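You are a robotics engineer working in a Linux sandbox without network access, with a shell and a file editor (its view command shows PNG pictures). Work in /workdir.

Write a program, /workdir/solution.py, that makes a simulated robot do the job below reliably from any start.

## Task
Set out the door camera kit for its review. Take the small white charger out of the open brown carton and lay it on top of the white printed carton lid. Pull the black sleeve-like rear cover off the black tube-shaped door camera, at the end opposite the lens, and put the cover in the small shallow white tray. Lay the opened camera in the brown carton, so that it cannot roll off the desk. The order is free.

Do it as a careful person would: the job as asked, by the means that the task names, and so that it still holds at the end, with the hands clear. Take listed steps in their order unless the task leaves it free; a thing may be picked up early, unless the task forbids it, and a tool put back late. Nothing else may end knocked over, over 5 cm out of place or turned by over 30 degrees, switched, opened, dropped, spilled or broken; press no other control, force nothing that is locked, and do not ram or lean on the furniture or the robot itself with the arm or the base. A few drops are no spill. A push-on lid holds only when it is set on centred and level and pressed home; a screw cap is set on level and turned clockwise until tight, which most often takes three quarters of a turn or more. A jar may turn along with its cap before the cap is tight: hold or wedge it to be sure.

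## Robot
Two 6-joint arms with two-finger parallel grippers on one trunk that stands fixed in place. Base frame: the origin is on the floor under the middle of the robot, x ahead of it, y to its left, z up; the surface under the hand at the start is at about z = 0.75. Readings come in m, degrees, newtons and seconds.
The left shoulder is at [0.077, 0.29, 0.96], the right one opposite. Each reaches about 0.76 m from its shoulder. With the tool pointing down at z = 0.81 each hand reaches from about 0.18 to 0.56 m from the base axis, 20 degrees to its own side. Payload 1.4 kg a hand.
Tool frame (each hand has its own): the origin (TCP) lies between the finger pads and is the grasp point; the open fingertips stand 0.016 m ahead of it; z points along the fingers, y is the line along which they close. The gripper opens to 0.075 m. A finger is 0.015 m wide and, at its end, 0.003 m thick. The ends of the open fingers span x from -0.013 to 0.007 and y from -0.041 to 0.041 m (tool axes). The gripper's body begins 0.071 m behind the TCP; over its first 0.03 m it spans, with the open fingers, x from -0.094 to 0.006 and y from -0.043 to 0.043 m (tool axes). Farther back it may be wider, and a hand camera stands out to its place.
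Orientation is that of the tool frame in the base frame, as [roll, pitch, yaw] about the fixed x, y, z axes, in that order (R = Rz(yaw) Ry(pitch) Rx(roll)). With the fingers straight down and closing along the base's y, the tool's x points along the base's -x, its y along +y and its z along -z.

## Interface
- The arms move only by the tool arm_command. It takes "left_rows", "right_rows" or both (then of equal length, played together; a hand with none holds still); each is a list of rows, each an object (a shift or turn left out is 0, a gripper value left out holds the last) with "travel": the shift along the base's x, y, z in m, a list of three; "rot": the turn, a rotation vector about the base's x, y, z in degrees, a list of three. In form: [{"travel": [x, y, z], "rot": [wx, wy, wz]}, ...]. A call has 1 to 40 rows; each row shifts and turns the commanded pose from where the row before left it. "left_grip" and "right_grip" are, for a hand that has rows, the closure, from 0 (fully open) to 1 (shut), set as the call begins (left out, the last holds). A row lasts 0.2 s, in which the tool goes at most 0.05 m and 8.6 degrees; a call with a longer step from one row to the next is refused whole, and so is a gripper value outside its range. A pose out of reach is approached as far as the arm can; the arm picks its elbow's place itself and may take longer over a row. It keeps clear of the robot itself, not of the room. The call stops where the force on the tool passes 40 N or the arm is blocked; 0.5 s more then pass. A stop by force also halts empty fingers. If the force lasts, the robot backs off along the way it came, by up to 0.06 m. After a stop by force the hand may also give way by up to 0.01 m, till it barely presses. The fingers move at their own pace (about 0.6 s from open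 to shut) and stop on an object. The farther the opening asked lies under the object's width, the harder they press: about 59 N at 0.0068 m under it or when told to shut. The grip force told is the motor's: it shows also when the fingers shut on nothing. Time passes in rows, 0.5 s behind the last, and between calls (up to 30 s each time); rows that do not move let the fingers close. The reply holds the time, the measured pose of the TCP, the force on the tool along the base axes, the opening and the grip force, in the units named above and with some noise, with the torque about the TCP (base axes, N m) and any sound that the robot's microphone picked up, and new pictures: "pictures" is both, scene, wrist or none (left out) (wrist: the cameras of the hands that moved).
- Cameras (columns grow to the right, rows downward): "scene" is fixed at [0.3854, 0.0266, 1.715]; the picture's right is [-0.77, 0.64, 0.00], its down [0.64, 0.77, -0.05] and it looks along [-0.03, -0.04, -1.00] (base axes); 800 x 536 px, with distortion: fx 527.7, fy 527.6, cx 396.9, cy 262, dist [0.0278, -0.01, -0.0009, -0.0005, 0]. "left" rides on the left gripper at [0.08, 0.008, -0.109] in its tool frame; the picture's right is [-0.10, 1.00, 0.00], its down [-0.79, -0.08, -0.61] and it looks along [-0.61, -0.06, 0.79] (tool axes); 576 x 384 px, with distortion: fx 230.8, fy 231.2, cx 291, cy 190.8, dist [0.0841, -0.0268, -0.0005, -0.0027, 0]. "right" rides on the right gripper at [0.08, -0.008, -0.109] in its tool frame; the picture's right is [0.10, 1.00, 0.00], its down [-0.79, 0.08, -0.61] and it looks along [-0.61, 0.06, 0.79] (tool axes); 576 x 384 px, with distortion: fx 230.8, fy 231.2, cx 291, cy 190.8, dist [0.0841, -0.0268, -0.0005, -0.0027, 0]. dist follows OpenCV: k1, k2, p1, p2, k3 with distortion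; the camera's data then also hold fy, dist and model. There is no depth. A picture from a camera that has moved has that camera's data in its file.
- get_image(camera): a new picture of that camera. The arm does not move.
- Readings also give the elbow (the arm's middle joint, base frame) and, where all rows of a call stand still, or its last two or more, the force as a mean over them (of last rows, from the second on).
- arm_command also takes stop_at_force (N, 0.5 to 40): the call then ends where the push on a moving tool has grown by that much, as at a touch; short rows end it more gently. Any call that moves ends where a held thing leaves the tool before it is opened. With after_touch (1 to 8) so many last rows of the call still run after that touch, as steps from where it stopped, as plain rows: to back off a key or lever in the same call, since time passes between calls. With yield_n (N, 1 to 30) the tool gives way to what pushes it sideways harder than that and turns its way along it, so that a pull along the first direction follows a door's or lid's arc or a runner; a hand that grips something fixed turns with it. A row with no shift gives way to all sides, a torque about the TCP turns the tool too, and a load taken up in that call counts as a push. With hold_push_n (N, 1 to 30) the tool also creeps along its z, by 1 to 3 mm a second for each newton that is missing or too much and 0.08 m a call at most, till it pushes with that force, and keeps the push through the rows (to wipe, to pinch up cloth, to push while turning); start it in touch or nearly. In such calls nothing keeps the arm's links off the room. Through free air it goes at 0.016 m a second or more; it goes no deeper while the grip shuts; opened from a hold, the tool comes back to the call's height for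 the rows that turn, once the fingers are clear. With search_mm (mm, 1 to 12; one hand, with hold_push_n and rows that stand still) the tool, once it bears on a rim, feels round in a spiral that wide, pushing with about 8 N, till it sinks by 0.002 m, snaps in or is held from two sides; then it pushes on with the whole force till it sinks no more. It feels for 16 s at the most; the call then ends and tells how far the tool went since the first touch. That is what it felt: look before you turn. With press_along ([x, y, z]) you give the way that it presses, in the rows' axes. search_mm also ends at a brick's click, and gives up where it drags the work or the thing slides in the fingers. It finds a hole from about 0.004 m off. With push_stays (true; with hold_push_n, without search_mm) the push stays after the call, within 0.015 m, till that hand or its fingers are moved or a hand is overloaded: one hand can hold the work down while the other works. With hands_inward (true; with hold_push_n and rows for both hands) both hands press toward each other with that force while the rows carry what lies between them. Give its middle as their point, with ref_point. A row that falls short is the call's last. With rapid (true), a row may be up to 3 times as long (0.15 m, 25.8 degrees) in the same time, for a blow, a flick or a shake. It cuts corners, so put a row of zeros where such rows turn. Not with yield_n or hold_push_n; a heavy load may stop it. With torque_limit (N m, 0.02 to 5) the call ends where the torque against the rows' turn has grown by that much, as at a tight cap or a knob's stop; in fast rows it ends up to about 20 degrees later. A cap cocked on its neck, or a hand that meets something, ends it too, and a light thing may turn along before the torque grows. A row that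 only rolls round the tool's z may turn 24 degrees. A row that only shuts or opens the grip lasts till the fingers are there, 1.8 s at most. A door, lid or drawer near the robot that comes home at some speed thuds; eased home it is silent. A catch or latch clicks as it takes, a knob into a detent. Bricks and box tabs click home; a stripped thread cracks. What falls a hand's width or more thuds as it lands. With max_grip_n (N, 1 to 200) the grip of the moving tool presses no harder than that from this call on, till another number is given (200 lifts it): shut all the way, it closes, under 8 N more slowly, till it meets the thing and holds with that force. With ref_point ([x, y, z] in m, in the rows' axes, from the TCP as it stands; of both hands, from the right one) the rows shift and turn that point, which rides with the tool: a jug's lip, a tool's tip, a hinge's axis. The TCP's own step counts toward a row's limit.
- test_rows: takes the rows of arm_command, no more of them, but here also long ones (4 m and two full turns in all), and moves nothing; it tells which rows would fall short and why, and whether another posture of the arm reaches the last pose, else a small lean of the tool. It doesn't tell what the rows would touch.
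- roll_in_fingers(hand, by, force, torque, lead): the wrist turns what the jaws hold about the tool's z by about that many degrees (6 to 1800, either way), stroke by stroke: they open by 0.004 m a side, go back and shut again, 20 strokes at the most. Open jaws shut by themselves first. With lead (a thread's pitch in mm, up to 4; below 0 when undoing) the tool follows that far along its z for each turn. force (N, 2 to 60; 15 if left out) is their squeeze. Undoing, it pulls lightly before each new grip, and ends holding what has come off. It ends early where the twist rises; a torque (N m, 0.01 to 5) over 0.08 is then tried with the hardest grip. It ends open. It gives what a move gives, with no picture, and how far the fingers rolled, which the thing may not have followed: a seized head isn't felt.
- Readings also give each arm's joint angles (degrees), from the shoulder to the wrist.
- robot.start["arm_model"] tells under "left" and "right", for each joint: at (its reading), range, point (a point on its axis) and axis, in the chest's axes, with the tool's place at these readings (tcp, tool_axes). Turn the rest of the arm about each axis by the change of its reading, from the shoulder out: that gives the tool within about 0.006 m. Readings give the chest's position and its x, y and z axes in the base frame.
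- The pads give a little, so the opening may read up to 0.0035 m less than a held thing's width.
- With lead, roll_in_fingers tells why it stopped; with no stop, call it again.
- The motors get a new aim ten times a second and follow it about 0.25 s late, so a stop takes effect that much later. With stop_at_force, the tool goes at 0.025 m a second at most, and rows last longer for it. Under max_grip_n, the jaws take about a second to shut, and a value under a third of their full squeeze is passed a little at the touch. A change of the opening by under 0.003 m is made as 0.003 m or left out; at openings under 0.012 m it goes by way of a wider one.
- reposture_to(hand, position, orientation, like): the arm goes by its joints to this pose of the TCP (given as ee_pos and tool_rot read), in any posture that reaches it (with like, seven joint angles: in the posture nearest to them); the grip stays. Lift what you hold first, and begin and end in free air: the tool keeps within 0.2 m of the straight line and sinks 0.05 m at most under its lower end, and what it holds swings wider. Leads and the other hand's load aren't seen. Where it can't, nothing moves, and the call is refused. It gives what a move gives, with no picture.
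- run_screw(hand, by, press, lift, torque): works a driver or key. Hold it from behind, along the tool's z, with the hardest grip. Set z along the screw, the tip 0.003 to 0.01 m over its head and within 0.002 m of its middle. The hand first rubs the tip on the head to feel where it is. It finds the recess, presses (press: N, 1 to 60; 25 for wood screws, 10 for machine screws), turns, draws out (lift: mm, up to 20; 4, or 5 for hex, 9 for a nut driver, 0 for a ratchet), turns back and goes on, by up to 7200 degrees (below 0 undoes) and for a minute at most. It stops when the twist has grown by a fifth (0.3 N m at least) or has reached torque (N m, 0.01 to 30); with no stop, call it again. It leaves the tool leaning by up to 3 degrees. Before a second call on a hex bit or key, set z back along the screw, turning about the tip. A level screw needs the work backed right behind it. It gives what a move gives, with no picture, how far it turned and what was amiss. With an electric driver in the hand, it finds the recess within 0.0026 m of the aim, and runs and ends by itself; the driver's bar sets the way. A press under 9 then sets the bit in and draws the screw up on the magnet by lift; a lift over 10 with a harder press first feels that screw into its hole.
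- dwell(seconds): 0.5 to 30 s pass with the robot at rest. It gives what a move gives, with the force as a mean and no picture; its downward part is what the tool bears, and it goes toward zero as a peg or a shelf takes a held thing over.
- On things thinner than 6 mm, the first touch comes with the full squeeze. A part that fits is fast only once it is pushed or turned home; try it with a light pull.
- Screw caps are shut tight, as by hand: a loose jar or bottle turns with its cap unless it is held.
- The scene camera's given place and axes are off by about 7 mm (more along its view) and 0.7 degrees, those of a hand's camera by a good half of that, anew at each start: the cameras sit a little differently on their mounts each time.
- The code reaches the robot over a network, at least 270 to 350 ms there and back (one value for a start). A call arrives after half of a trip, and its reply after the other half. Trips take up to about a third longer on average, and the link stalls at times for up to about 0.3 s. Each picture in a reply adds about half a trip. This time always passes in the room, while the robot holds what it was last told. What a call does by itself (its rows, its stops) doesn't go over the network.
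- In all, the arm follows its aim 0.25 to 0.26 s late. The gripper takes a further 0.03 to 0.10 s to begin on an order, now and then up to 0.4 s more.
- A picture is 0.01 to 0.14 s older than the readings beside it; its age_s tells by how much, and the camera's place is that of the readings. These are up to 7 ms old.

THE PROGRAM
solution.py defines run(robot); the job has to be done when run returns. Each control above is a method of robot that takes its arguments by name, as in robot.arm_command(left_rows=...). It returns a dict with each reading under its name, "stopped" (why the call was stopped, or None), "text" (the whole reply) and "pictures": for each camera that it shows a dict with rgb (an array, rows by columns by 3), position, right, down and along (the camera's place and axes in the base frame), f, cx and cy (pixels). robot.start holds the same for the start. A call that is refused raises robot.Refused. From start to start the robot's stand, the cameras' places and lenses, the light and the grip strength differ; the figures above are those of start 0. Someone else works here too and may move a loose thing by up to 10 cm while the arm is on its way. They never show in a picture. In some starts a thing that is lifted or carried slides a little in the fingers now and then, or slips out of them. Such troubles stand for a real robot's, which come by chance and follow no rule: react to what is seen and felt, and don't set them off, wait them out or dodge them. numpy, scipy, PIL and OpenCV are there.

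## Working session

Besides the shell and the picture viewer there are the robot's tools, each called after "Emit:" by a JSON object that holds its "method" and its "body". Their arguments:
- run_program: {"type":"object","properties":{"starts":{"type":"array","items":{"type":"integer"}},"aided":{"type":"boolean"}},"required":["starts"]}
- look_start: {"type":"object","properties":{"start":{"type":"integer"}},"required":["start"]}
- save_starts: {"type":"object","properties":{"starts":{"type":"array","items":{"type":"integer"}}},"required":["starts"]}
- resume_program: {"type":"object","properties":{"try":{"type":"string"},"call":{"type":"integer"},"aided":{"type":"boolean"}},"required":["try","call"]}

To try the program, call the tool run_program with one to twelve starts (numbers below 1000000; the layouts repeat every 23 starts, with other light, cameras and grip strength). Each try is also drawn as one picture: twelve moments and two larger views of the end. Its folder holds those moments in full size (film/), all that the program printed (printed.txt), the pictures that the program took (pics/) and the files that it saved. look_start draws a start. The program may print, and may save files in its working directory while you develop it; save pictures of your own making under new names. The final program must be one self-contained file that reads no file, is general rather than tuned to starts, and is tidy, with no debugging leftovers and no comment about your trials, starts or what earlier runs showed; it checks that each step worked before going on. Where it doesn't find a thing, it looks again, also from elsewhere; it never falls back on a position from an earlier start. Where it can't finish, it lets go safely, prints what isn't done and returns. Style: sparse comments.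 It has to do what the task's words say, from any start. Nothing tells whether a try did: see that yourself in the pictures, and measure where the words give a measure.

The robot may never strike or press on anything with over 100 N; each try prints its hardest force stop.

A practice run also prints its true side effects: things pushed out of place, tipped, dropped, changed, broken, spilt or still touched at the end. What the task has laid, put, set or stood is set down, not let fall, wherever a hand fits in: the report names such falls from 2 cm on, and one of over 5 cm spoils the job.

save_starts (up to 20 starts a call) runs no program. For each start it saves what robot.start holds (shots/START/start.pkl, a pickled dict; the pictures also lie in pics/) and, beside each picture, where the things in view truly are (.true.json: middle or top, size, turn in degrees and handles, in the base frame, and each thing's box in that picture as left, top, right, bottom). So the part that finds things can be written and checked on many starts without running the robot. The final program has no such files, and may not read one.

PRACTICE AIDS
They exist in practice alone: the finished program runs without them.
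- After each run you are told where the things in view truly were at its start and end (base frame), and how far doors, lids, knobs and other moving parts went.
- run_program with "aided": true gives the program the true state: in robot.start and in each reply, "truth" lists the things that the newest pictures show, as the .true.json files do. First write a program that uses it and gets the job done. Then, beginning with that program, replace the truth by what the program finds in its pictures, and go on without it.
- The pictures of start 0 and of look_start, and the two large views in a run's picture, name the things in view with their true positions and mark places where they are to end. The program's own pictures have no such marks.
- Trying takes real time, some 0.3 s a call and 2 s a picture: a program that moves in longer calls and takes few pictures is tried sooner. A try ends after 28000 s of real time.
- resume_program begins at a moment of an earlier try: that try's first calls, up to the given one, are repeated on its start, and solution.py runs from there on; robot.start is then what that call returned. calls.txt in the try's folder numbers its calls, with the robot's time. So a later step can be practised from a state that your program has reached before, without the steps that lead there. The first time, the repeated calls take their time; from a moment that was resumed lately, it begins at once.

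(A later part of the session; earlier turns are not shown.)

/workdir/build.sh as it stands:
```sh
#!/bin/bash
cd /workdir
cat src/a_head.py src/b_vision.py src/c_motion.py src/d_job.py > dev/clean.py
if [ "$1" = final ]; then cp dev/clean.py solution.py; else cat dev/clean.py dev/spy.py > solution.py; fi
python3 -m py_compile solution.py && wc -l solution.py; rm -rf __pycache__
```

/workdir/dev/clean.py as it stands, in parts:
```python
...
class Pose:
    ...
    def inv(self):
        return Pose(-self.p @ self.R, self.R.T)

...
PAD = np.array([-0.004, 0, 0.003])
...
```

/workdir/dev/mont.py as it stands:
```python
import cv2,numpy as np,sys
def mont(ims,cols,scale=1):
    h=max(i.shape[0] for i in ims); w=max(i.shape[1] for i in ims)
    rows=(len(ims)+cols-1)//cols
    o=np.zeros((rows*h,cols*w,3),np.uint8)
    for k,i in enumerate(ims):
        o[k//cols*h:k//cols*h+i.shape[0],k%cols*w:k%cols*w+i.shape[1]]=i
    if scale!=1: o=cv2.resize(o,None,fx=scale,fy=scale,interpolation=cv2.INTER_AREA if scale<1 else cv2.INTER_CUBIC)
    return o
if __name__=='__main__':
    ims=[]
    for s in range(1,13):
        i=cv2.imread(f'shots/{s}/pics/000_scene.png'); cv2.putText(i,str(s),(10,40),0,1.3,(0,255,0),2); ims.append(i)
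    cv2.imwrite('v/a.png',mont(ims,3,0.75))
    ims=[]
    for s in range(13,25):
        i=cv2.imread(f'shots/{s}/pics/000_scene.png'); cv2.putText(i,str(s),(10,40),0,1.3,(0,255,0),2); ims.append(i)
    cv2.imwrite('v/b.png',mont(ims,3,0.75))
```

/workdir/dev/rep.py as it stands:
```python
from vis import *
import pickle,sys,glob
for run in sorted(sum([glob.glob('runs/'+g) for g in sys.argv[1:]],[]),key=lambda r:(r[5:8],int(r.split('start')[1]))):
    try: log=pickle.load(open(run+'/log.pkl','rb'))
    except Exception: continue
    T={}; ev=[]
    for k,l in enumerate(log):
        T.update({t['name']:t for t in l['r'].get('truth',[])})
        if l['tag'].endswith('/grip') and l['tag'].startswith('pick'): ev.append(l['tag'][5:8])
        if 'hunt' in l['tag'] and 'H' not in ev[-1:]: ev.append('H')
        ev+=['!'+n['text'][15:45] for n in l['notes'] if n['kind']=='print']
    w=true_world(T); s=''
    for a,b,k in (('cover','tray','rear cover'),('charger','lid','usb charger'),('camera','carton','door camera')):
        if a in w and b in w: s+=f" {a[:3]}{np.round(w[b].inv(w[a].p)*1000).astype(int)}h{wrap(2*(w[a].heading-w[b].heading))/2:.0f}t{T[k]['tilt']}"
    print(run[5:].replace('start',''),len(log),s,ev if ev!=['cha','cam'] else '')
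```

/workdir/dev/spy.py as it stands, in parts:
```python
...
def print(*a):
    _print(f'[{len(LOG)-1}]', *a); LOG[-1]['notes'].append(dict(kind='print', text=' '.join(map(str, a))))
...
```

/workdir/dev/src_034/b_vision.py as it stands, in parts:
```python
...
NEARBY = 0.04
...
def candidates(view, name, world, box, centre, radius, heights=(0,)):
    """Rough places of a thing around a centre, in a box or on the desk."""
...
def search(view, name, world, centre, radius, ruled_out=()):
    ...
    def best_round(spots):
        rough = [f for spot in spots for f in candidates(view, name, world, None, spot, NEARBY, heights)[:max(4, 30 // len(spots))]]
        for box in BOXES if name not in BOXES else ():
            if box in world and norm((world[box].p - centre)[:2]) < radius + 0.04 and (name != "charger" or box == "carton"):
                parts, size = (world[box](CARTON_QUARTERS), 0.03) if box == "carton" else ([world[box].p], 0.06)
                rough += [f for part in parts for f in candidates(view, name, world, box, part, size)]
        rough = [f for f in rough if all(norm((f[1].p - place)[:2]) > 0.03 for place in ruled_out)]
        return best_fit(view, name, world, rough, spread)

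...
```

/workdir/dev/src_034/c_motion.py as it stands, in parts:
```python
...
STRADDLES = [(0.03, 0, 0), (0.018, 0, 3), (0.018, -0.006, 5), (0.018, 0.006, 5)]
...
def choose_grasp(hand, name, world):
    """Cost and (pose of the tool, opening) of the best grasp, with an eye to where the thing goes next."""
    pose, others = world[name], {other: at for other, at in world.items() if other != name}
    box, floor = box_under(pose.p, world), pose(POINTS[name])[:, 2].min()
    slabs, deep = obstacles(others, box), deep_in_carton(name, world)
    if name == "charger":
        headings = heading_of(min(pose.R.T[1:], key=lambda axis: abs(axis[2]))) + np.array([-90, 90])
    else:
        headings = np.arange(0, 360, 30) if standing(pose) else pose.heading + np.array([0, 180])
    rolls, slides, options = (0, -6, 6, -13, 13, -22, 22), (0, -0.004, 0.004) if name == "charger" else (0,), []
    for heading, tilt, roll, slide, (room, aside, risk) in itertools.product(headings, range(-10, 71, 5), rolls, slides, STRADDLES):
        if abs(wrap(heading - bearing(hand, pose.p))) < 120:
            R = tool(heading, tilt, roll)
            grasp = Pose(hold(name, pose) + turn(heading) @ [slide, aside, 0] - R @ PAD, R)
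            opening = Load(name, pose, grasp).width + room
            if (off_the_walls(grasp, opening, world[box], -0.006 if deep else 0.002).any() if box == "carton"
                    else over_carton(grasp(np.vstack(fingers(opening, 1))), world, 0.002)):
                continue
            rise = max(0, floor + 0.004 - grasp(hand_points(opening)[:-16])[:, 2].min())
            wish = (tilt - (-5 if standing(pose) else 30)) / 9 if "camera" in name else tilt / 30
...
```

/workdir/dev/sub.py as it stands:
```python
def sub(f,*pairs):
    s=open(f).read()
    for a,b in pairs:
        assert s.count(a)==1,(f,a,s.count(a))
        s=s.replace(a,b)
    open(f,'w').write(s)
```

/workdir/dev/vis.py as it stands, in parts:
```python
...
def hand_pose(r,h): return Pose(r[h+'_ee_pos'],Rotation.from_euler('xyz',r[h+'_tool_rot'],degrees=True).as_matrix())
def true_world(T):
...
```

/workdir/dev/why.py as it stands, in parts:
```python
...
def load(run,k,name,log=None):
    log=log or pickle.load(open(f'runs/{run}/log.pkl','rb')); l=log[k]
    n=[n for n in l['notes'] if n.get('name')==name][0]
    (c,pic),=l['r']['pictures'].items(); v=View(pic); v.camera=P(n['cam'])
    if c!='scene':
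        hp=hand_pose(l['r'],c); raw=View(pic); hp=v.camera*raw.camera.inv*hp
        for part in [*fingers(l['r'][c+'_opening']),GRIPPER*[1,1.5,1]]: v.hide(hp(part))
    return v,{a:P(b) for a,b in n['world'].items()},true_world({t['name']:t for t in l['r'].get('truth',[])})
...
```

Emit:
{"method": "run_program", "body": {"starts": [68,69,70,71,72,73,74,75], "aided": true}}

```text
start 68: the program ran to its end; ended at 198 s after 77 calls; force stops 0; side effects: none; picture: runs/034_start68/film.png
truly, at the start (base frame, m): usb charger middle [0.575, 0.217, 0.779], turned -135.0 degrees; carton lid middle [0.325, 0.0, 0.761], turned -135.0 degrees; door camera middle [0.503, 0.088, 0.767], turned 131.0 degrees; camera carton middle [0.586, 0.206, 0.775], turned -135.0 degrees; camera antenna middle [0.477, 0.08, 0.757], turned to 0.9 degrees (shut 0.0, open 90.0); focus ring middle [0.48, 0.066, 0.765], turned to 60.0 degrees (shut 0.0, open 120.0); fisheye lens middle [0.472, 0.059, 0.765], turned -19.0 degrees; rear cover middle [0.521, 0.105, 0.769], turned 131.0 degrees; power bank middle [0.329, -0.408, 0.761], turned -65.0 degrees; power bank button middle [0.312, -0.431, 0.773], slid to -0.0 (shut 0.0, open 0.002); parts tray middle [0.622, -0.028, 0.755], turned -135.0 degrees
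truly, at the end (base frame, m): usb charger middle [0.321, -0.007, 0.783], turned 153.0 degrees; carton lid middle [0.326, -0.001, 0.761], turned -135.0 degrees; door camera middle [0.601, 0.21, 0.769], turned 133.0 degrees; camera carton middle [0.585, 0.207, 0.775], turned -135.0 degrees; power bank button middle [0.312, -0.431, 0.773], slid to -0.0 (shut 0.0, open 0.002); mains switch middle [0.336, -0.625, 0.795], turned to -11.0 degrees (shut -11.0, open 11.0); power bank middle [0.329, -0.408, 0.761], turned -65.0 degrees; pen middle [0.177, -0.658, 0.755], turned -115.0 degrees; stubby screwdriver middle [0.226, -0.75, 0.766], turned -25.0 degrees; usb stick middle [0.318, -0.813, 0.754], turned -105.0 degrees; back leaf middle [0.604, -0.484, 0.81], turned to 28.0 degrees (shut 0.0, open 28.0); caution sign middle [0.604, -0.454, 0.81], turned 179.0 degrees
truly, parts that move: camera antenna turns from 0 (shut) to 90 (open) degrees: 0.9 at the start, 0.3 to 0.9 on the way, 0.9 at the end; focus ring turns from 0 (shut) to 120 (open) degrees: 60 at the start, 58.9 to 60 on the way, 58.9 at the end; power bank button slides from 0 (shut) to 2 (open) mm: -0 at the start, -0 to -0 on the way, -0 at the end; back leaf turns from 0 (shut) to 28 (open) degrees: 28 at the start, 28 to 28 on the way, 28 at the end; left arrow key slides from 0 (shut) to 2 (open) mm: -0 at the start, -0 to -0 on the way, -0 at the end; right arrow key slides from 0 (shut) to 2 (open) mm: -0 at the start, -0 to -0 on the way, -0 at the end; right control key slides from 0 (shut) to 2 (open) mm: -0 at the start, -0 to -0 on the way, -0 at the end; right alt key slides from 0 (shut) to 2 (open) mm: -0 at the start, -0 to -0 on the way, -0 at the end
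calls 78 cpu 20

start 69: the program ran to its end; ended at 297 s after 116 calls; force stops 0; side effects: none; picture: runs/034_start69/film.png
truly, at the start (base frame, m): usb charger middle [0.539, 0.111, 0.779], turned -135.0 degrees; carton lid middle [0.29, -0.106, 0.761], turned -135.0 degrees; door camera middle [0.467, -0.018, 0.767], turned 131.0 degrees; camera carton middle [0.551, 0.1, 0.775], turned -135.0 degrees; fisheye lens middle [0.437, -0.047, 0.765], turned -19.0 degrees; focus ring middle [0.444, -0.04, 0.765], turned to 60.0 degrees (shut 0.0, open 120.0); camera antenna middle [0.441, -0.026, 0.757], turned to 0.9 degrees (shut 0.0, open 90.0); rear cover middle [0.485, -0.001, 0.769], turned 131.0 degrees; parts tray middle [0.587, -0.134, 0.755], turned -135.0 degrees; power bank middle [0.294, -0.514, 0.761], turned -65.0 degrees; usb cable middle [0.651, -0.251, 0.755]; twist tie middle [0.659, -0.251, 0.756]
truly, at the end (base frame, m): usb charger middle [0.289, -0.117, 0.783], turned 157.0 degrees; carton lid middle [0.291, -0.109, 0.761], turned -135.0 degrees; door camera middle [0.56, 0.106, 0.768], turned 134.0 degrees; camera carton middle [0.551, 0.1, 0.775], turned -135.0 degrees; power bank button middle [0.277, -0.537, 0.773], slid to -0.0 (shut 0.0, open 0.002); power bank middle [0.294, -0.514, 0.761], turned -65.0 degrees; mains switch middle [0.301, -0.731, 0.795], turned to -11.0 degrees (shut -11.0, open 11.0); pen middle [0.142, -0.764, 0.755], turned -115.0 degrees; caution sign middle [0.569, -0.56, 0.81], turned 179.0 degrees; stubby screwdriver middle [0.191, -0.856, 0.766], turned -25.0 degrees
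truly, parts that move: focus ring turns from 0 (shut) to 120 (open) degrees: 60 at the start, 58 to 60 on the way, 58 at the end; camera antenna turns from 0 (shut) to 90 (open) degrees: 0.9 at the start, 0.2 to 4.7 on the way, 0.9 at the end; back leaf turns from 0 (shut) to 28 (open) degrees: 28 at the start, 28 to 28 on the way, 28 at the end; left mouse button turns from 0 (shut) to 2 (open) degrees: -0 at the start, -0 to -0 on the way, -0 at the end; scroll wheel turns from 0 (shut) to 360 (open) degrees: -0 at the start, -0 to -0 on the way, -0 at the end; right mouse button turns from 0 (shut) to 2 (open) degrees: -0 at the start, -0 to -0 on the way, -0 at the end; down arrow key slides from 0 (shut) to 2 (open) mm: -0 at the start, -0 to -0 on the way, -0 at the end; left arrow key slides from 0 (shut) to 2 (open) mm: -0 at the start, -0 to -0 on the way, -0 at the end
[38] Looking again: the camera slipped out.
[51] Looking again: the camera slipped out.
[64] Looking again: the camera slipped out.
calls 117 cpu 35

start 70: the program ran to its end; ended at 193 s after 78 calls; force stops 0; side effects: none; picture: runs/034_start70/film.png
truly, at the start (base frame, m): usb charger middle [0.539, 0.182, 0.779], turned -135.0 degrees; carton lid middle [0.29, -0.035, 0.761], turned -135.0 degrees; door camera middle [0.467, 0.052, 0.767], turned 131.0 degrees; camera carton middle [0.551, 0.171, 0.775], turned -135.0 degrees; fisheye lens middle [0.437, 0.023, 0.765], turned -19.0 degrees; focus ring middle [0.444, 0.03, 0.765], turned to 60.0 degrees (shut 0.0, open 120.0); rear cover middle [0.485, 0.069, 0.769], turned 131.0 degrees; camera antenna middle [0.441, 0.045, 0.757], turned to 0.9 degrees (shut 0.0, open 90.0); parts tray middle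 [0.587, -0.064, 0.755], turned -135.0 degrees; power bank middle [0.294, -0.443, 0.761], turned -65.0 degrees
truly, at the end (base frame, m): usb charger middle [0.293, -0.047, 0.783], turned 149.0 degrees; carton lid middle [0.291, -0.037, 0.761], turned -135.0 degrees; door camera middle [0.563, 0.174, 0.769], turned 134.0 degrees; camera carton middle [0.55, 0.171, 0.775], turned -135.0 degrees; power bank button middle [0.277, -0.466, 0.773], slid to -0.0 (shut 0.0, open 0.002); power bank middle [0.294, -0.443, 0.761], turned -65.0 degrees; mains switch middle [0.301, -0.66, 0.795], turned to -11.0 degrees (shut -11.0, open 11.0); pen middle [0.142, -0.693, 0.755], turned -115.0 degrees; stubby screwdriver middle [0.191, -0.785, 0.766], turned -25.0 degrees; back leaf middle [0.568, -0.519, 0.81], turned to 28.0 degrees (shut 0.0, open 28.0); caution sign middle [0.569, -0.489, 0.81], turned 179.0 degrees; usb stick middle [0.283, -0.848, 0.754], turned -105.0 degrees
truly, parts that move: focus ring turns from 0 (shut) to 120 (open) degrees: 60 at the start, 58.3 to 60 on the way, 58.3 at the end; camera antenna turns from 0 (shut) to 90 (open) degrees: 0.9 at the start, 0.3 to 0.9 on the way, 0.9 at the end; mains switch turns from -11 (shut) to 11 (open) degrees: -11 at the start, -11 to -11 on the way, -11 at the end; back leaf turns from 0 (shut) to 28 (open) degrees: 28 at the start, 28 to 28 on the way, 28 at the end; power bank button slides from 0 (shut) to 2 (open) mm: -0 at the start, -0 to -0 on the way, -0 at the end; left mouse button turns from 0 (shut) to 2 (open) degrees: -0 at the start, -0 to -0 on the way, -0 at the end; scroll wheel turns from 0 (shut) to 360 (open) degrees: -0 at the start, -0 to -0 on the way, -0 at the end; right mouse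 button turns from 0 (shut) to 2 (open) degrees: -0 at the start, -0 to -0 on the way, -0 at the end
calls 79 cpu 20

start 71: the program ran to its end; ended at 194 s after 79 calls; force stops 0; side effects: none; picture: runs/034_start71/film.png
truly, at the start (base frame, m): usb charger middle [0.575, 0.217, 0.779], turned -135.0 degrees; carton lid middle [0.325, 0.0, 0.761], turned -135.0 degrees; door camera middle [0.503, 0.088, 0.767], turned 131.0 degrees; camera carton middle [0.586, 0.206, 0.775], turned -135.0 degrees; fisheye lens middle [0.472, 0.059, 0.765], turned -19.0 degrees; focus ring middle [0.479, 0.066, 0.765], turned to 60.0 degrees (shut 0.0, open 120.0); camera antenna middle [0.477, 0.08, 0.757], turned to 0.9 degrees (shut 0.0, open 90.0); rear cover middle [0.52, 0.105, 0.769], turned 131.0 degrees; power bank middle [0.329, -0.408, 0.761], turned -65.0 degrees; parts tray middle [0.622, -0.028, 0.755], turned -135.0 degrees; power bank button middle [0.312, -0.431, 0.773], slid to -0.0 (shut 0.0, open 0.002)
truly, at the end (base frame, m): usb charger middle [0.317, -0.005, 0.783], turned 149.0 degrees; carton lid middle [0.325, -0.003, 0.761], turned -135.0 degrees; door camera middle [0.604, 0.208, 0.769], turned 132.0 degrees; camera carton middle [0.586, 0.205, 0.775], turned -134.0 degrees; power bank button middle [0.312, -0.431, 0.773], slid to -0.0 (shut 0.0, open 0.002); mains switch middle [0.337, -0.625, 0.795], turned to -11.0 degrees (shut -11.0, open 11.0); power bank middle [0.329, -0.408, 0.761], turned -65.0 degrees; pen middle [0.177, -0.658, 0.755], turned -115.0 degrees; stubby screwdriver middle [0.226, -0.749, 0.766], turned -25.0 degrees; usb stick middle [0.318, -0.813, 0.754], turned -105.0 degrees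; back leaf middle [0.604, -0.484, 0.81], turned to 28.0 degrees (shut 0.0, open 28.0); caution sign middle [0.604, -0.454, 0.81], turned 179.0 degrees
truly, parts that move: focus ring turns from 0 (shut) to 120 (open) degrees: 60 at the start, 59.6 to 60 on the way, 59.6 at the end; camera antenna turns from 0 (shut) to 90 (open) degrees: 0.9 at the start, 0.6 to 0.9 on the way, 0.9 at the end; power bank button slides from 0 (shut) to 2 (open) mm: -0 at the start, -0 to -0 on the way, -0 at the end; mains switch turns from -11 (shut) to 11 (open) degrees: -11 at the start, -11 to -11 on the way, -11 at the end; back leaf turns from 0 (shut) to 28 (open) degrees: 28 at the start, 28 to 28 on the way, 28 at the end; left mouse button turns from 0 (shut) to 2 (open) degrees: -0 at the start, -0 to -0 on the way, -0 at the end; scroll wheel turns from 0 (shut) to 360 (open) degrees: -0 at the start, -0 to -0 on the way, -0 at the end; right mouse button turns from 0 (shut) to 2 (open) degrees: -0 at the start, -0 to -0 on the way, -0 at the end
calls 80 cpu 19

start 72: the program ran to its end; ended at 197 s after 78 calls; force stops 0; side effects: none; picture: runs/034_start72/film.png
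truly, at the start (base frame, m): usb charger middle [0.539, 0.111, 0.779], turned -135.0 degrees; carton lid middle [0.29, -0.106, 0.761], turned -135.0 degrees; door camera middle [0.467, -0.018, 0.767], turned 131.0 degrees; camera carton middle [0.551, 0.1, 0.775], turned -135.0 degrees; fisheye lens middle [0.437, -0.047, 0.765], turned -19.0 degrees; focus ring middle [0.444, -0.04, 0.765], turned to 60.0 degrees (shut 0.0, open 120.0); camera antenna middle [0.441, -0.026, 0.757], turned to 0.9 degrees (shut 0.0, open 90.0); rear cover middle [0.485, -0.001, 0.769], turned 131.0 degrees; parts tray middle [0.587, -0.134, 0.755], turned -135.0 degrees; power bank middle [0.294, -0.514, 0.761], turned -65.0 degrees; usb cable middle [0.651, -0.251, 0.755]; twist tie middle [0.659, -0.251, 0.756]
truly, at the end (base frame, m): usb charger middle [0.285, -0.116, 0.783], turned 134.0 degrees; carton lid middle [0.291, -0.11, 0.761], turned -135.0 degrees; door camera middle [0.565, 0.099, 0.769], turned 133.0 degrees; camera carton middle [0.549, 0.101, 0.775], turned -135.0 degrees; power bank button middle [0.277, -0.537, 0.773], slid to -0.0 (shut 0.0, open 0.002); power bank middle [0.294, -0.514, 0.761], turned -65.0 degrees; mains switch middle [0.301, -0.731, 0.795], turned to -11.0 degrees (shut -11.0, open 11.0); caution sign middle [0.569, -0.56, 0.81], turned 179.0 degrees; pen middle [0.142, -0.764, 0.755], turned -115.0 degrees; stubby screwdriver middle [0.191, -0.856, 0.766], turned -25.0 degrees
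truly, parts that move: focus ring turns from 0 (shut) to 120 (open) degrees: 60 at the start, 59.8 to 60 on the way, 59.8 at the end; camera antenna turns from 0 (shut) to 90 (open) degrees: 0.9 at the start, 0.2 to 0.9 on the way, 0.9 at the end; back leaf turns from 0 (shut) to 28 (open) degrees: 28 at the start, 28 to 28 on the way, 28 at the end; power bank button slides from 0 (shut) to 2 (open) mm: -0 at the start, -0 to -0 on the way, -0 at the end; left mouse button turns from 0 (shut) to 2 (open) degrees: -0 at the start, -0 to -0 on the way, -0 at the end; scroll wheel turns from 0 (shut) to 360 (open) degrees: -0 at the start, -0 to -0 on the way, -0 at the end; right mouse button turns from 0 (shut) to 2 (open) degrees: -0 at the start, -0 to -0 on the way, -0 at the end; down arrow key slides from 0 (shut) to 2 (open) mm: -0 at the start, -0 to -0 on the way, -0 at the end
calls 79 cpu 22

start 73: the program ran to its end; ended at 212 s after 83 calls; force stops 0; side effects: none; picture: runs/034_start73/film.png
truly, at the start (base frame, m): usb charger middle [0.539, 0.182, 0.779], turned -135.0 degrees; carton lid middle [0.29, -0.035, 0.761], turned -135.0 degrees; door camera middle [0.467, 0.052, 0.767], turned 131.0 degrees; camera carton middle [0.551, 0.171, 0.775], turned -135.0 degrees; fisheye lens middle [0.437, 0.023, 0.765], turned -19.0 degrees; focus ring middle [0.444, 0.03, 0.765], turned to 60.0 degrees (shut 0.0, open 120.0); camera antenna middle [0.441, 0.045, 0.757], turned to 0.9 degrees (shut 0.0, open 90.0); rear cover middle [0.485, 0.069, 0.769], turned 131.0 degrees; parts tray middle [0.587, -0.064, 0.755], turned -135.0 degrees
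truly, at the end (base frame, m): usb charger middle [0.29, -0.049, 0.783], turned 148.0 degrees; carton lid middle [0.29, -0.036, 0.761], turned -135.0 degrees; door camera middle [0.563, 0.176, 0.769], turned 133.0 degrees; camera carton middle [0.549, 0.172, 0.775], turned -134.0 degrees; power bank button middle [0.277, -0.466, 0.773], slid to -0.0 (shut 0.0, open 0.002); power bank middle [0.294, -0.443, 0.761], turned -65.0 degrees; mains switch middle [0.301, -0.66, 0.795], turned to -11.0 degrees (shut -11.0, open 11.0); pen middle [0.142, -0.693, 0.755], turned -115.0 degrees; stubby screwdriver middle [0.191, -0.785, 0.766], turned -25.0 degrees; back leaf middle [0.568, -0.519, 0.81], turned to 28.0 degrees (shut 0.0, open 28.0); caution sign middle [0.569, -0.489, 0.81], turned 179.0 degrees; usb stick middle [0.283, -0.848, 0.754], turned -105.0 degrees
truly, parts that move: focus ring turns from 0 (shut) to 120 (open) degrees: 60 at the start, 58.3 to 60 on the way, 58.3 at the end; camera antenna turns from 0 (shut) to 90 (open) degrees: 0.9 at the start, 0.2 to 0.9 on the way, 0.9 at the end; back leaf turns from 0 (shut) to 28 (open) degrees: 28 at the start, 28 to 28 on the way, 28 at the end; mains switch turns from -11 (shut) to 11 (open) degrees: -11 at the start, -11 to -11 on the way, -11 at the end; left mouse button turns from 0 (shut) to 2 (open) degrees: -0 at the start, -0 to -0 on the way, -0 at the end; scroll wheel turns from 0 (shut) to 360 (open) degrees: -0 at the start, -0 to -0 on the way, -0 at the end; right mouse button turns from 0 (shut) to 2 (open) degrees: -0 at the start, -0 to -0 on the way, -0 at the end; down arrow key slides from 0 (shut) to 2 (open) mm: -0 at the start, -0 to -0 on the way, -0 at the end
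calls 84 cpu 22

start 74: the program ran to its end; ended at 201 s after 80 calls; force stops 0; side effects: none; picture: runs/034_start74/film.png
truly, at the start (base frame, m): usb charger middle [0.575, 0.217, 0.779], turned -135.0 degrees; carton lid middle [0.325, 0.0, 0.761], turned -135.0 degrees; door camera middle [0.503, 0.088, 0.767], turned 131.0 degrees; camera carton middle [0.586, 0.206, 0.775], turned -135.0 degrees; fisheye lens middle [0.472, 0.059, 0.765], turned -19.0 degrees; camera antenna middle [0.477, 0.08, 0.757], turned to 0.9 degrees (shut 0.0, open 90.0); rear cover middle [0.521, 0.105, 0.769], turned 131.0 degrees; power bank middle [0.329, -0.408, 0.761], turned -65.0 degrees; power bank button middle [0.312, -0.431, 0.773], slid to -0.0 (shut 0.0, open 0.002); parts tray middle [0.622, -0.028, 0.755], turned -135.0 degrees
truly, at the end (base frame, m): usb charger middle [0.321, -0.008, 0.783], turned 155.0 degrees; carton lid middle [0.327, -0.003, 0.761], turned -135.0 degrees; door camera middle [0.601, 0.21, 0.769], turned 131.0 degrees; camera carton middle [0.585, 0.207, 0.775], turned -135.0 degrees; power bank button middle [0.312, -0.431, 0.773], slid to -0.0 (shut 0.0, open 0.002); mains switch middle [0.336, -0.625, 0.795], turned to -11.0 degrees (shut -11.0, open 11.0); power bank middle [0.329, -0.408, 0.761], turned -65.0 degrees; pen middle [0.177, -0.658, 0.755], turned -115.0 degrees; stubby screwdriver middle [0.226, -0.75, 0.766], turned -25.0 degrees; usb stick middle [0.318, -0.813, 0.754], turned -105.0 degrees; back leaf middle [0.604, -0.484, 0.81], turned to 28.0 degrees (shut 0.0, open 28.0); caution sign middle [0.604, -0.454, 0.81], turned 179.0 degrees
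truly, parts that move: camera antenna turns from 0 (shut) to 90 (open) degrees: 0.9 at the start, 0.8 to 0.9 on the way, 0.9 at the end; power bank button slides from 0 (shut) to 2 (open) mm: -0 at the start, -0 to -0 on the way, -0 at the end; back leaf turns from 0 (shut) to 28 (open) degrees: 28 at the start, 28 to 28 on the way, 28 at the end; left mouse button turns from 0 (shut) to 2 (open) degrees: -0 at the start, -0 to -0 on the way, -0 at the end; right mouse button turns from 0 (shut) to 2 (open) degrees: -0 at the start, -0 to -0 on the way, -0 at the end; left arrow key slides from 0 (shut) to 2 (open) mm: -0 at the start, -0 to -0 on the way, -0 at the end; right control key slides from 0 (shut) to 2 (open) mm: -0 at the start, -0 to -0 on the way, -0 at the end; right arrow key slides from 0 (shut) to 2 (open) mm: -0 at the start, -0 to -0 on the way, -0 at the end
calls 81 cpu 19

start 75: the program ran to its end; ended at 193 s after 79 calls; force stops 0; side effects: none; picture: runs/034_start75/film.png
truly, at the start (base frame, m): usb charger middle [0.539, 0.182, 0.779], turned -135.0 degrees; carton lid middle [0.29, -0.035, 0.761], turned -135.0 degrees; door camera middle [0.467, 0.052, 0.767], turned 131.0 degrees; camera carton middle [0.551, 0.171, 0.775], turned -135.0 degrees; fisheye lens middle [0.437, 0.023, 0.765], turned -19.0 degrees; focus ring middle [0.444, 0.03, 0.765], turned to 60.0 degrees (shut 0.0, open 120.0); camera antenna middle [0.441, 0.045, 0.757], turned to 0.9 degrees (shut 0.0, open 90.0); rear cover middle [0.485, 0.069, 0.769], turned 131.0 degrees; parts tray middle [0.587, -0.064, 0.755], turned -135.0 degrees; power bank middle [0.294, -0.443, 0.761], turned -65.0 degrees; usb cable middle [0.651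, -0.18, 0.755]; big usb plug middle [0.686, -0.167, 0.754], turned -64.0 degrees
truly, at the end (base frame, m): usb charger middle [0.293, -0.043, 0.783], turned 151.0 degrees; carton lid middle [0.291, -0.038, 0.761], turned -135.0 degrees; door camera middle [0.57, 0.167, 0.769], turned 134.0 degrees; camera carton middle [0.549, 0.172, 0.775], turned -135.0 degrees; power bank button middle [0.277, -0.466, 0.773], slid to -0.0 (shut 0.0, open 0.002); power bank middle [0.294, -0.443, 0.761], turned -65.0 degrees; mains switch middle [0.301, -0.66, 0.795], turned to -11.0 degrees (shut -11.0, open 11.0); pen middle [0.142, -0.693, 0.755], turned -115.0 degrees; stubby screwdriver middle [0.191, -0.785, 0.766], turned -25.0 degrees; caution sign middle [0.569, -0.489, 0.81], turned 179.0 degrees; back leaf middle [0.568, -0.519, 0.81], turned to 28.0 degrees (shut 0.0, open 28.0); usb stick middle [0.283, -0.848, 0.754], turned -105.0 degrees
truly, parts that move: focus ring turns from 0 (shut) to 120 (open) degrees: 60 at the start, 59.8 to 60 on the way, 59.8 at the end; camera antenna turns from 0 (shut) to 90 (open) degrees: 0.9 at the start, 0.2 to 1.6 on the way, 0.9 at the end; mains switch turns from -11 (shut) to 11 (open) degrees: -11 at the start, -11 to -11 on the way, -11 at the end; back leaf turns from 0 (shut) to 28 (open) degrees: 28 at the start, 28 to 28 on the way, 28 at the end; power bank button slides from 0 (shut) to 2 (open) mm: -0 at the start, -0 to -0 on the way, -0 at the end; left mouse button turns from 0 (shut) to 2 (open) degrees: -0 at the start, -0 to -0 on the way, -0 at the end; scroll wheel turns from 0 (shut) to 360 (open) degrees: -0 at the start, -0 to -0 on the way, -0 at the end; right mouse button turns from 0 (shut) to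 2 (open) degrees: -0 at the start, -0 to -0 on the way, -0 at the end
calls 80 cpu 19
```

```bash
cd /workdir; export OMP_NUM_THREADS=1; python3 dev/rep.py '034_*'; cat dev/ends.py; python3 dev/ends.py '034_*'; python3 dev/lv.py 034_start69 28 66 2>&1 | cut -c1-170 | grep -E "slipped|thud|grip"; python3 dev/ends.py '034_*'
```

```text
034_68 78  cov[ 1  1 17]h-2t90 cha[-8 -1 33]h18t90 cam[13 -9 19]h-0t87 
034_69 117  cov[-7 -1 17]h1t90 cha[-7 -4 33]h22t90 cam[11 -2 18]h-0t87 ['cha', 'cam', '!the camera slipped out.', 'cam', '!the camera slipped out.', 'cam', '!the camera slipped out.', 'cam']
034_70 79  cov[ 3  8 17]h-2t90 cha[-6 -8 33]h14t90 cam[11 -7 19]h1t87 
034_71 80  cov[ 3 -3 17]h1t90 cha[-7  4 33]h14t90 cam[ 15 -11  19]h-2t87 
034_72 79  cov[17 -3 17]h-13t90 cha[-8  0 33]h-1t90 cam[ 10 -13  19]h1t87 
034_73 84  cov[-6 -3 17]h3t90 cha[-9 -9 33]h13t90 cam[13 -7 19]h-1t87 
034_74 81  cov[ 5  5 17]h-2t90 cha[-8  1 33]h20t90 cam[13 -9 19]h-2t87 
034_75 80  cov[ 1 -4 17]h-1t90 cha[-2 -5 33]h16t90 cam[ 11 -18  19]h-1t87 
"""ends.py GLOB : last scene picture of each run, rectified to the desk"""
from vis import *
from mont import mont
import sys,glob,json,re
ims=[]
for run in sorted(glob.glob('runs/'+sys.argv[1]),key=lambda r:(r[5:8],int(r.split('start')[1]))):
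    f=sorted(glob.glob(run+'/pics/*scene.png'))[-1]; d=json.load(open(f[:-4]+'.json')); d['rgb']=cv2.imread(f)[:,:,::-1]
    d={k:(np.array(v) if isinstance(v,list) else v) for k,v in d.items()}
    v=View(d); gx=np.arange(-.3,.3,.0009); gy=np.arange(-.19,.2,.0009)
    P=Pose([.47,.02,.77],turn(45))(np.stack(np.broadcast_arrays(gx[None],-gy[:,None]-.03,0.),-1))
    im=v.sample(v.project(P))[0][:,:,::-1]-8; im=np.ascontiguousarray((255*(np.clip(im,0,255)/255)**.7).astype(np.uint8))
    cv2.putText(im,run[5:],(5,22),0,0.8,(0,255,255),2); ims.append(im)
c=min(4,len(ims)); cv2.imwrite('v/a.png',mont(ims,c,min(1,1700/c/ims[0].shape[1])))
38 pull_cover/take_cover/travel  !!Looking again: the camera slipped out. stopped in row 8 (left hand): the held thing left the tool; the commanded pose is now the measur
51 pull_cover/take_cover/travel  !!Looking again: the camera slipped out. stopped in row 8 (left hand): the held thing left the tool; the commanded pose is now the measur
64 pull_cover/take_cover/travel  !!Looking again: the camera slipped out. stopped in row 7 (left hand): the held thing left the tool; the commanded pose is now the measur
```

View /workdir/v/a.png

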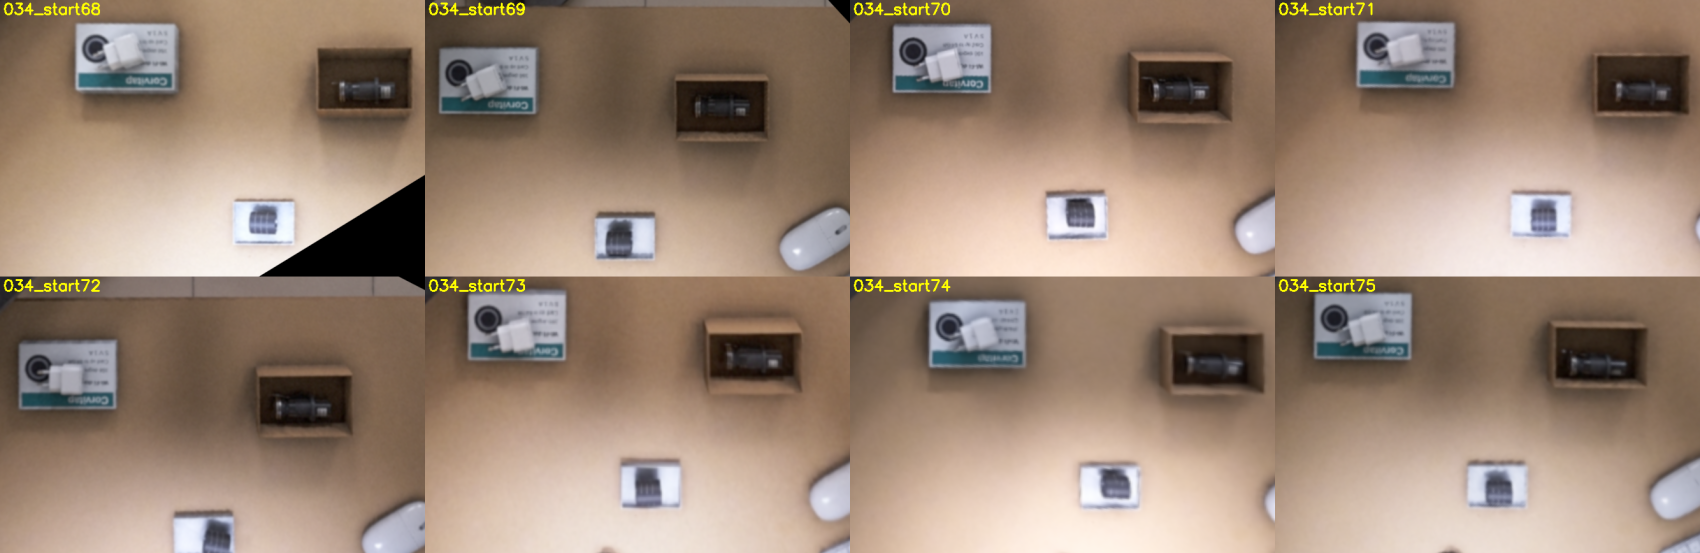

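```bash
cd /workdir; export OMP_NUM_THREADS=1; cat > /tmp/q.py <<'EOF'
import sys; sys.path.insert(0,'dev')
from vis import *
import pickle,glob
np.set_printoptions(precision=1,suppress=True,linewidth=200)
for run in sorted(glob.glob('runs/034_*')):
    log=pickle.load(open(run+'/log.pkl','rb')); T={}
    for k,l in enumerate(log):
        r=l['r']; T.update({t['name']:t for t in r.get('truth',[])})
        if l['tag']=='pick:camera/grip':
            w=true_world(T); h=hand_pose(r,'left'); n=log[k+1]['r']
            print(run[5:],k,'open',round(r['left_opening']*1000,1),'F',r['left_gripper_force'],'pad',w['camera'].inv(h(PAD))*1000,'rot',np.array(r['left_tool_rot']),'-> z',n['left_ee_pos'][2],n['left_opening'],(n['stopped'] or '')[:18],n['heard'][:30])
EOF
python3 /tmp/q.py; cat dev/slips.py | head -20; python3 dev/slips.py '0[12]*' '034*' 2>&1 | tail -30 | cut -c1-170
```

```text
034_start68 37 open 23.2 F 49.2 pad [-19.9  -5.2   4.4] rot [-179.7   30.2 -132.6] -> z 0.8558 0.0224  
034_start69 37 open 24.2 F 58.9 pad [-16.7  -0.3   2.6] rot [ 178.7   25.  -139.8] -> z 0.8322 0.0 stopped in row 8 ( 
034_start69 50 open 21.8 F 58.6 pad [-19.5  -1.1   5.5] rot [-173.6   25.1 -138.9] -> z 0.8358 0.0 stopped in row 8 ( 
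034_start69 63 open 21.8 F 59.0 pad [-17.3  -1.2   4.4] rot [-173.6   25.  -139.4] -> z 0.8261 0.0 stopped in row 7 ( 
034_start69 76 open 24.2 F 58.7 pad [-19.7   0.8   2.7] rot [ 179.2   25.1 -134.9] -> z 0.8525 0.0242  
034_start70 38 open 24.4 F 56.8 pad [-23.3  -4.9   5.9] rot [-178.7   25.4 -137.5] -> z 0.8525 0.0244  
034_start71 38 open 22.0 F 59.2 pad [-18.4  -3.4   1.5] rot [-179.8   30.1 -133.3] -> z 0.8526 0.022  
034_start72 38 open 23.8 F 56.5 pad [-25.5  -2.2   6.1] rot [-173.2   24.8 -132.4] -> z 0.8544 0.0219  
034_start73 40 open 24.4 F 55.1 pad [-16.5  -2.3   2.4] rot [-179.2   25.  -137.5] -> z 0.848 0.0244  
034_start74 39 open 21.8 F 57.4 pad [-19.1  -5.3   1.2] rot [-178.6   25.2 -133.8] -> z 0.8563 0.0218  
034_start75 37 open 23.7 F 53.0 pad [-19.1  -1.    2. ] rot [ 179.8   25.2 -137.8] -> z 0.8524 0.0218  
from vis import *
import pickle,sys,glob
NM={'charger':'usb charger','camera':'door camera','opened camera':'door camera','cover':'rear cover'}
for run in sorted(glob.glob('runs/*')):
    try: log=pickle.load(open(run+'/log.pkl','rb'))
    except Exception: continue
    src=open(run+'/solution.py').read()
    if 'CHANCE' in src or not isinstance(log,list) or not isinstance(log[0],dict): continue
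    T={}
    for k,l in enumerate(log):
        T.update({t['name']:t for t in l['r'].get('truth',[])})
        st=l['r'].get('stopped') or ''
        if 'left the tool' in str(st):
            T2=dict(T)
            for m in log[k+1:k+3]: T2.update({t['name']:t for t in m['r'].get('truth',[])})
            txt=[n['text'] for n in l.get('notes',[]) if n['kind']=='print']
            nm=next((n for n in ('opened camera','charger','camera','cover') if any(n in t for t in txt)),None)
            w=true_world(T2)
            t=T2.get(NM.get(nm))
            print(run[5:],k,l['tag'][-38:],l['r'].get('heard','')[:32],nm, t and (np.round(w['carton'].inv(np.array(t['centre']))*1000).astype(int),t['tilt']))
006_start19 63   None None
007_start1 50 pull_cover/travel  camera (array([-150,  -18,   17]), 87)
009_start2345 38 pull_cover/take_cover/travel  camera (array([-256,  -24,   17]), 87)
009_start999331 37 pull_cover/take_cover/travel  camera (array([-201,  -17,   17]), 87)
013_start15 40 pull_cover/take_cover/travel  camera (array([-150,  -17,   17]), 87)
013_start15 53 pull_cover/take_cover/travel  camera (array([-169,  -21,   17]), 87)
013_start15 66 pull_cover/take_cover/travel  camera (array([-216,  -18,   42]), 180)
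015_start15 12 pull_cover/take_cover/travel  camera (array([-197,   85,   17]), 87)
015_start15 25 pull_cover/take_cover/travel  camera (array([-209,   86,   17]), 87)
015_start15 38 pull_cover/take_cover/travel  camera (array([-243,  100,   17]), 87)
015_start15 87 pull_cover/take_cover/travel  camera (array([-246,  105,   17]), 87)
020_start36 63 /line_up/confirm/inspect:carton/travel  opened camera (array([-190,   98,   17]), 87)
020_start36 100 /line_up/confirm/inspect:carton/travel  opened camera (array([-218,  -67,   17]), 87)
020_start36 136 /line_up/confirm/inspect:carton/travel  opened camera (array([-218,  -57,   17]), 87)
020_start36 174 /line_up/confirm/inspect:carton/travel  opened camera (array([-199,  -63,   17]), 87)
020_start36 282 /line_up/confirm/inspect:carton/travel  opened camera (array([-197,  -70,   17]), 87)
022_start42 47 pull_cover/take_cover/travel  camera (array([-157,   39,   17]), 87)
022_start42 60 pull_cover/take_cover/travel  camera (array([-164,   86,   17]), 87)
022_start42 99 er/line_up/confirm/inspect:tray/travel  cover (array([-105, -240,   18]), 0)
023_start47 43 pull_cover/take_cover/travel  camera (array([-151,  -96,   17]), 87)
025_start62 39 pull_cover/take_cover/travel  camera (array([-150,  -92,   17]), 87)
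029_start47 95 travel  charger (array([-51, 213,  11]), 90)
033_start0 53 travel  charger (array([-3,  3, 12]), 90)
034_start69 38 pull_cover/take_cover/travel  camera (array([-153,  -35,   17]), 87)
034_start69 51 pull_cover/take_cover/travel  camera (array([-157,  -37,   17]), 87)
034_start69 64 pull_cover/take_cover/travel  camera (array([-165,   11,   17]), 87)
```

```bash
cd /workdir; ./build.sh final; python3 -m pyflakes solution.py 2>&1 | head; awk 'length>130{print FILENAME": "FNR": "length}' solution.py; grep -n -i -E "truth|pickle|open\(|start [0-9]|trial|debug|TODO" solution.py; grep -c "#" solution.py; python3 - <<'EOF'
import ast,re
s=open('solution.py').read(); t=ast.parse(s)
names=[n.name for n in ast.walk(t) if isinstance(n,(ast.FunctionDef,ast.ClassDef))]+[x.id for n in t.body if isinstance(n,ast.Assign) for x in n.targets if isinstance(x,ast.Name)]
print([n for n in names if len(re.findall(r'\b'+n+r'\b',s))<2 and not n.startswith('__')])
EOF
grep -n "#" solution.py
```

```text
1297 solution.py
python3.13: No module named pyflakes
solution.py: 512: 132
solution.py: 790: 132
17
['run']
21:# ---------------------------------------------------------------- geometry
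86:# ---------------------------------------------------------------- the kit
104:# Boxes have their origin in the middle of the foot. The camera's x runs from the lens to the
105:# rear, the cover's from the open end to the shut one, the charger's from the socket to the pins.
128:# Sections of a finger in the tool frame: z, its least and greatest x, its thickness.
159:# ---------------------------------------------------------------- pictures
161:# How red, green and blue change, in proportion, from outside an edge to its inside;
162:# the fourth number tells how much the opposite change counts.
560:# ---------------------------------------------------------------- reach and room
570:# Ways for the open fingers to stand round a thing: spare opening, shift to one side, cost.
728:        # A leaning thing tips back from its lower end when it is let go.
834:# ---------------------------------------------------------------- the arms
999:# ---------------------------------------------------------------- the job
1021:    # ---- looking
1057:                    # Boxes stand level, so their seeming lean is that of the soft wrist.
1105:    # ---- handling
1144:            # The fingers go in clear of the rim, and only then up to the wall.
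```

```bash
cd /workdir; cat > /tmp/e.py <<'EOF'
from sub import sub
sub('src/b_vision.py',
('''        rough = [f for spot in spots for f in candidates(view, name, world, None, spot, NEARBY, heights)[:max(4, 30 // len(spots))]]
''','''        keep = max(4, 30 // len(spots))
        rough = [f for spot in spots for f in candidates(view, name, world, None, spot, NEARBY, heights)[:keep]]
'''))
sub('src/c_motion.py',
('''    rolls, slides, options = (0, -6, 6, -13, 13, -22, 22), (0, -0.004, 0.004) if name == "charger" else (0,), []
    for heading, tilt, roll, slide, (room, aside, risk) in itertools.product(headings, range(-10, 71, 5), rolls, slides, STRADDLES):
''','''    tilts, rolls, options = range(-10, 71, 5), (0, -6, 6, -13, 13, -22, 22), []
    slides = (0, -0.004, 0.004) if name == "charger" else (0,)
    for heading, tilt, roll, slide, (room, aside, risk) in itertools.product(headings, tilts, rolls, slides, STRADDLES):
'''))
EOF
PYTHONPATH=dev python3 /tmp/e.py; ./build.sh final; rm -rf dev/src_034; cp -r src dev/src_035; tail -12 solution.py
```

```text
1299 solution.py
            print("Not done:", f"the {name} is not in or on the {GOALS[name]}." if name in GOALS else "the camera is not opened.")


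def run(robot):
    job = Job(robot)
    for _ in range(60):
        try:
            if not job.step():
                break
        except Retry as trouble:
            print(f"Looking again: {trouble}.")
    job.finish()
```

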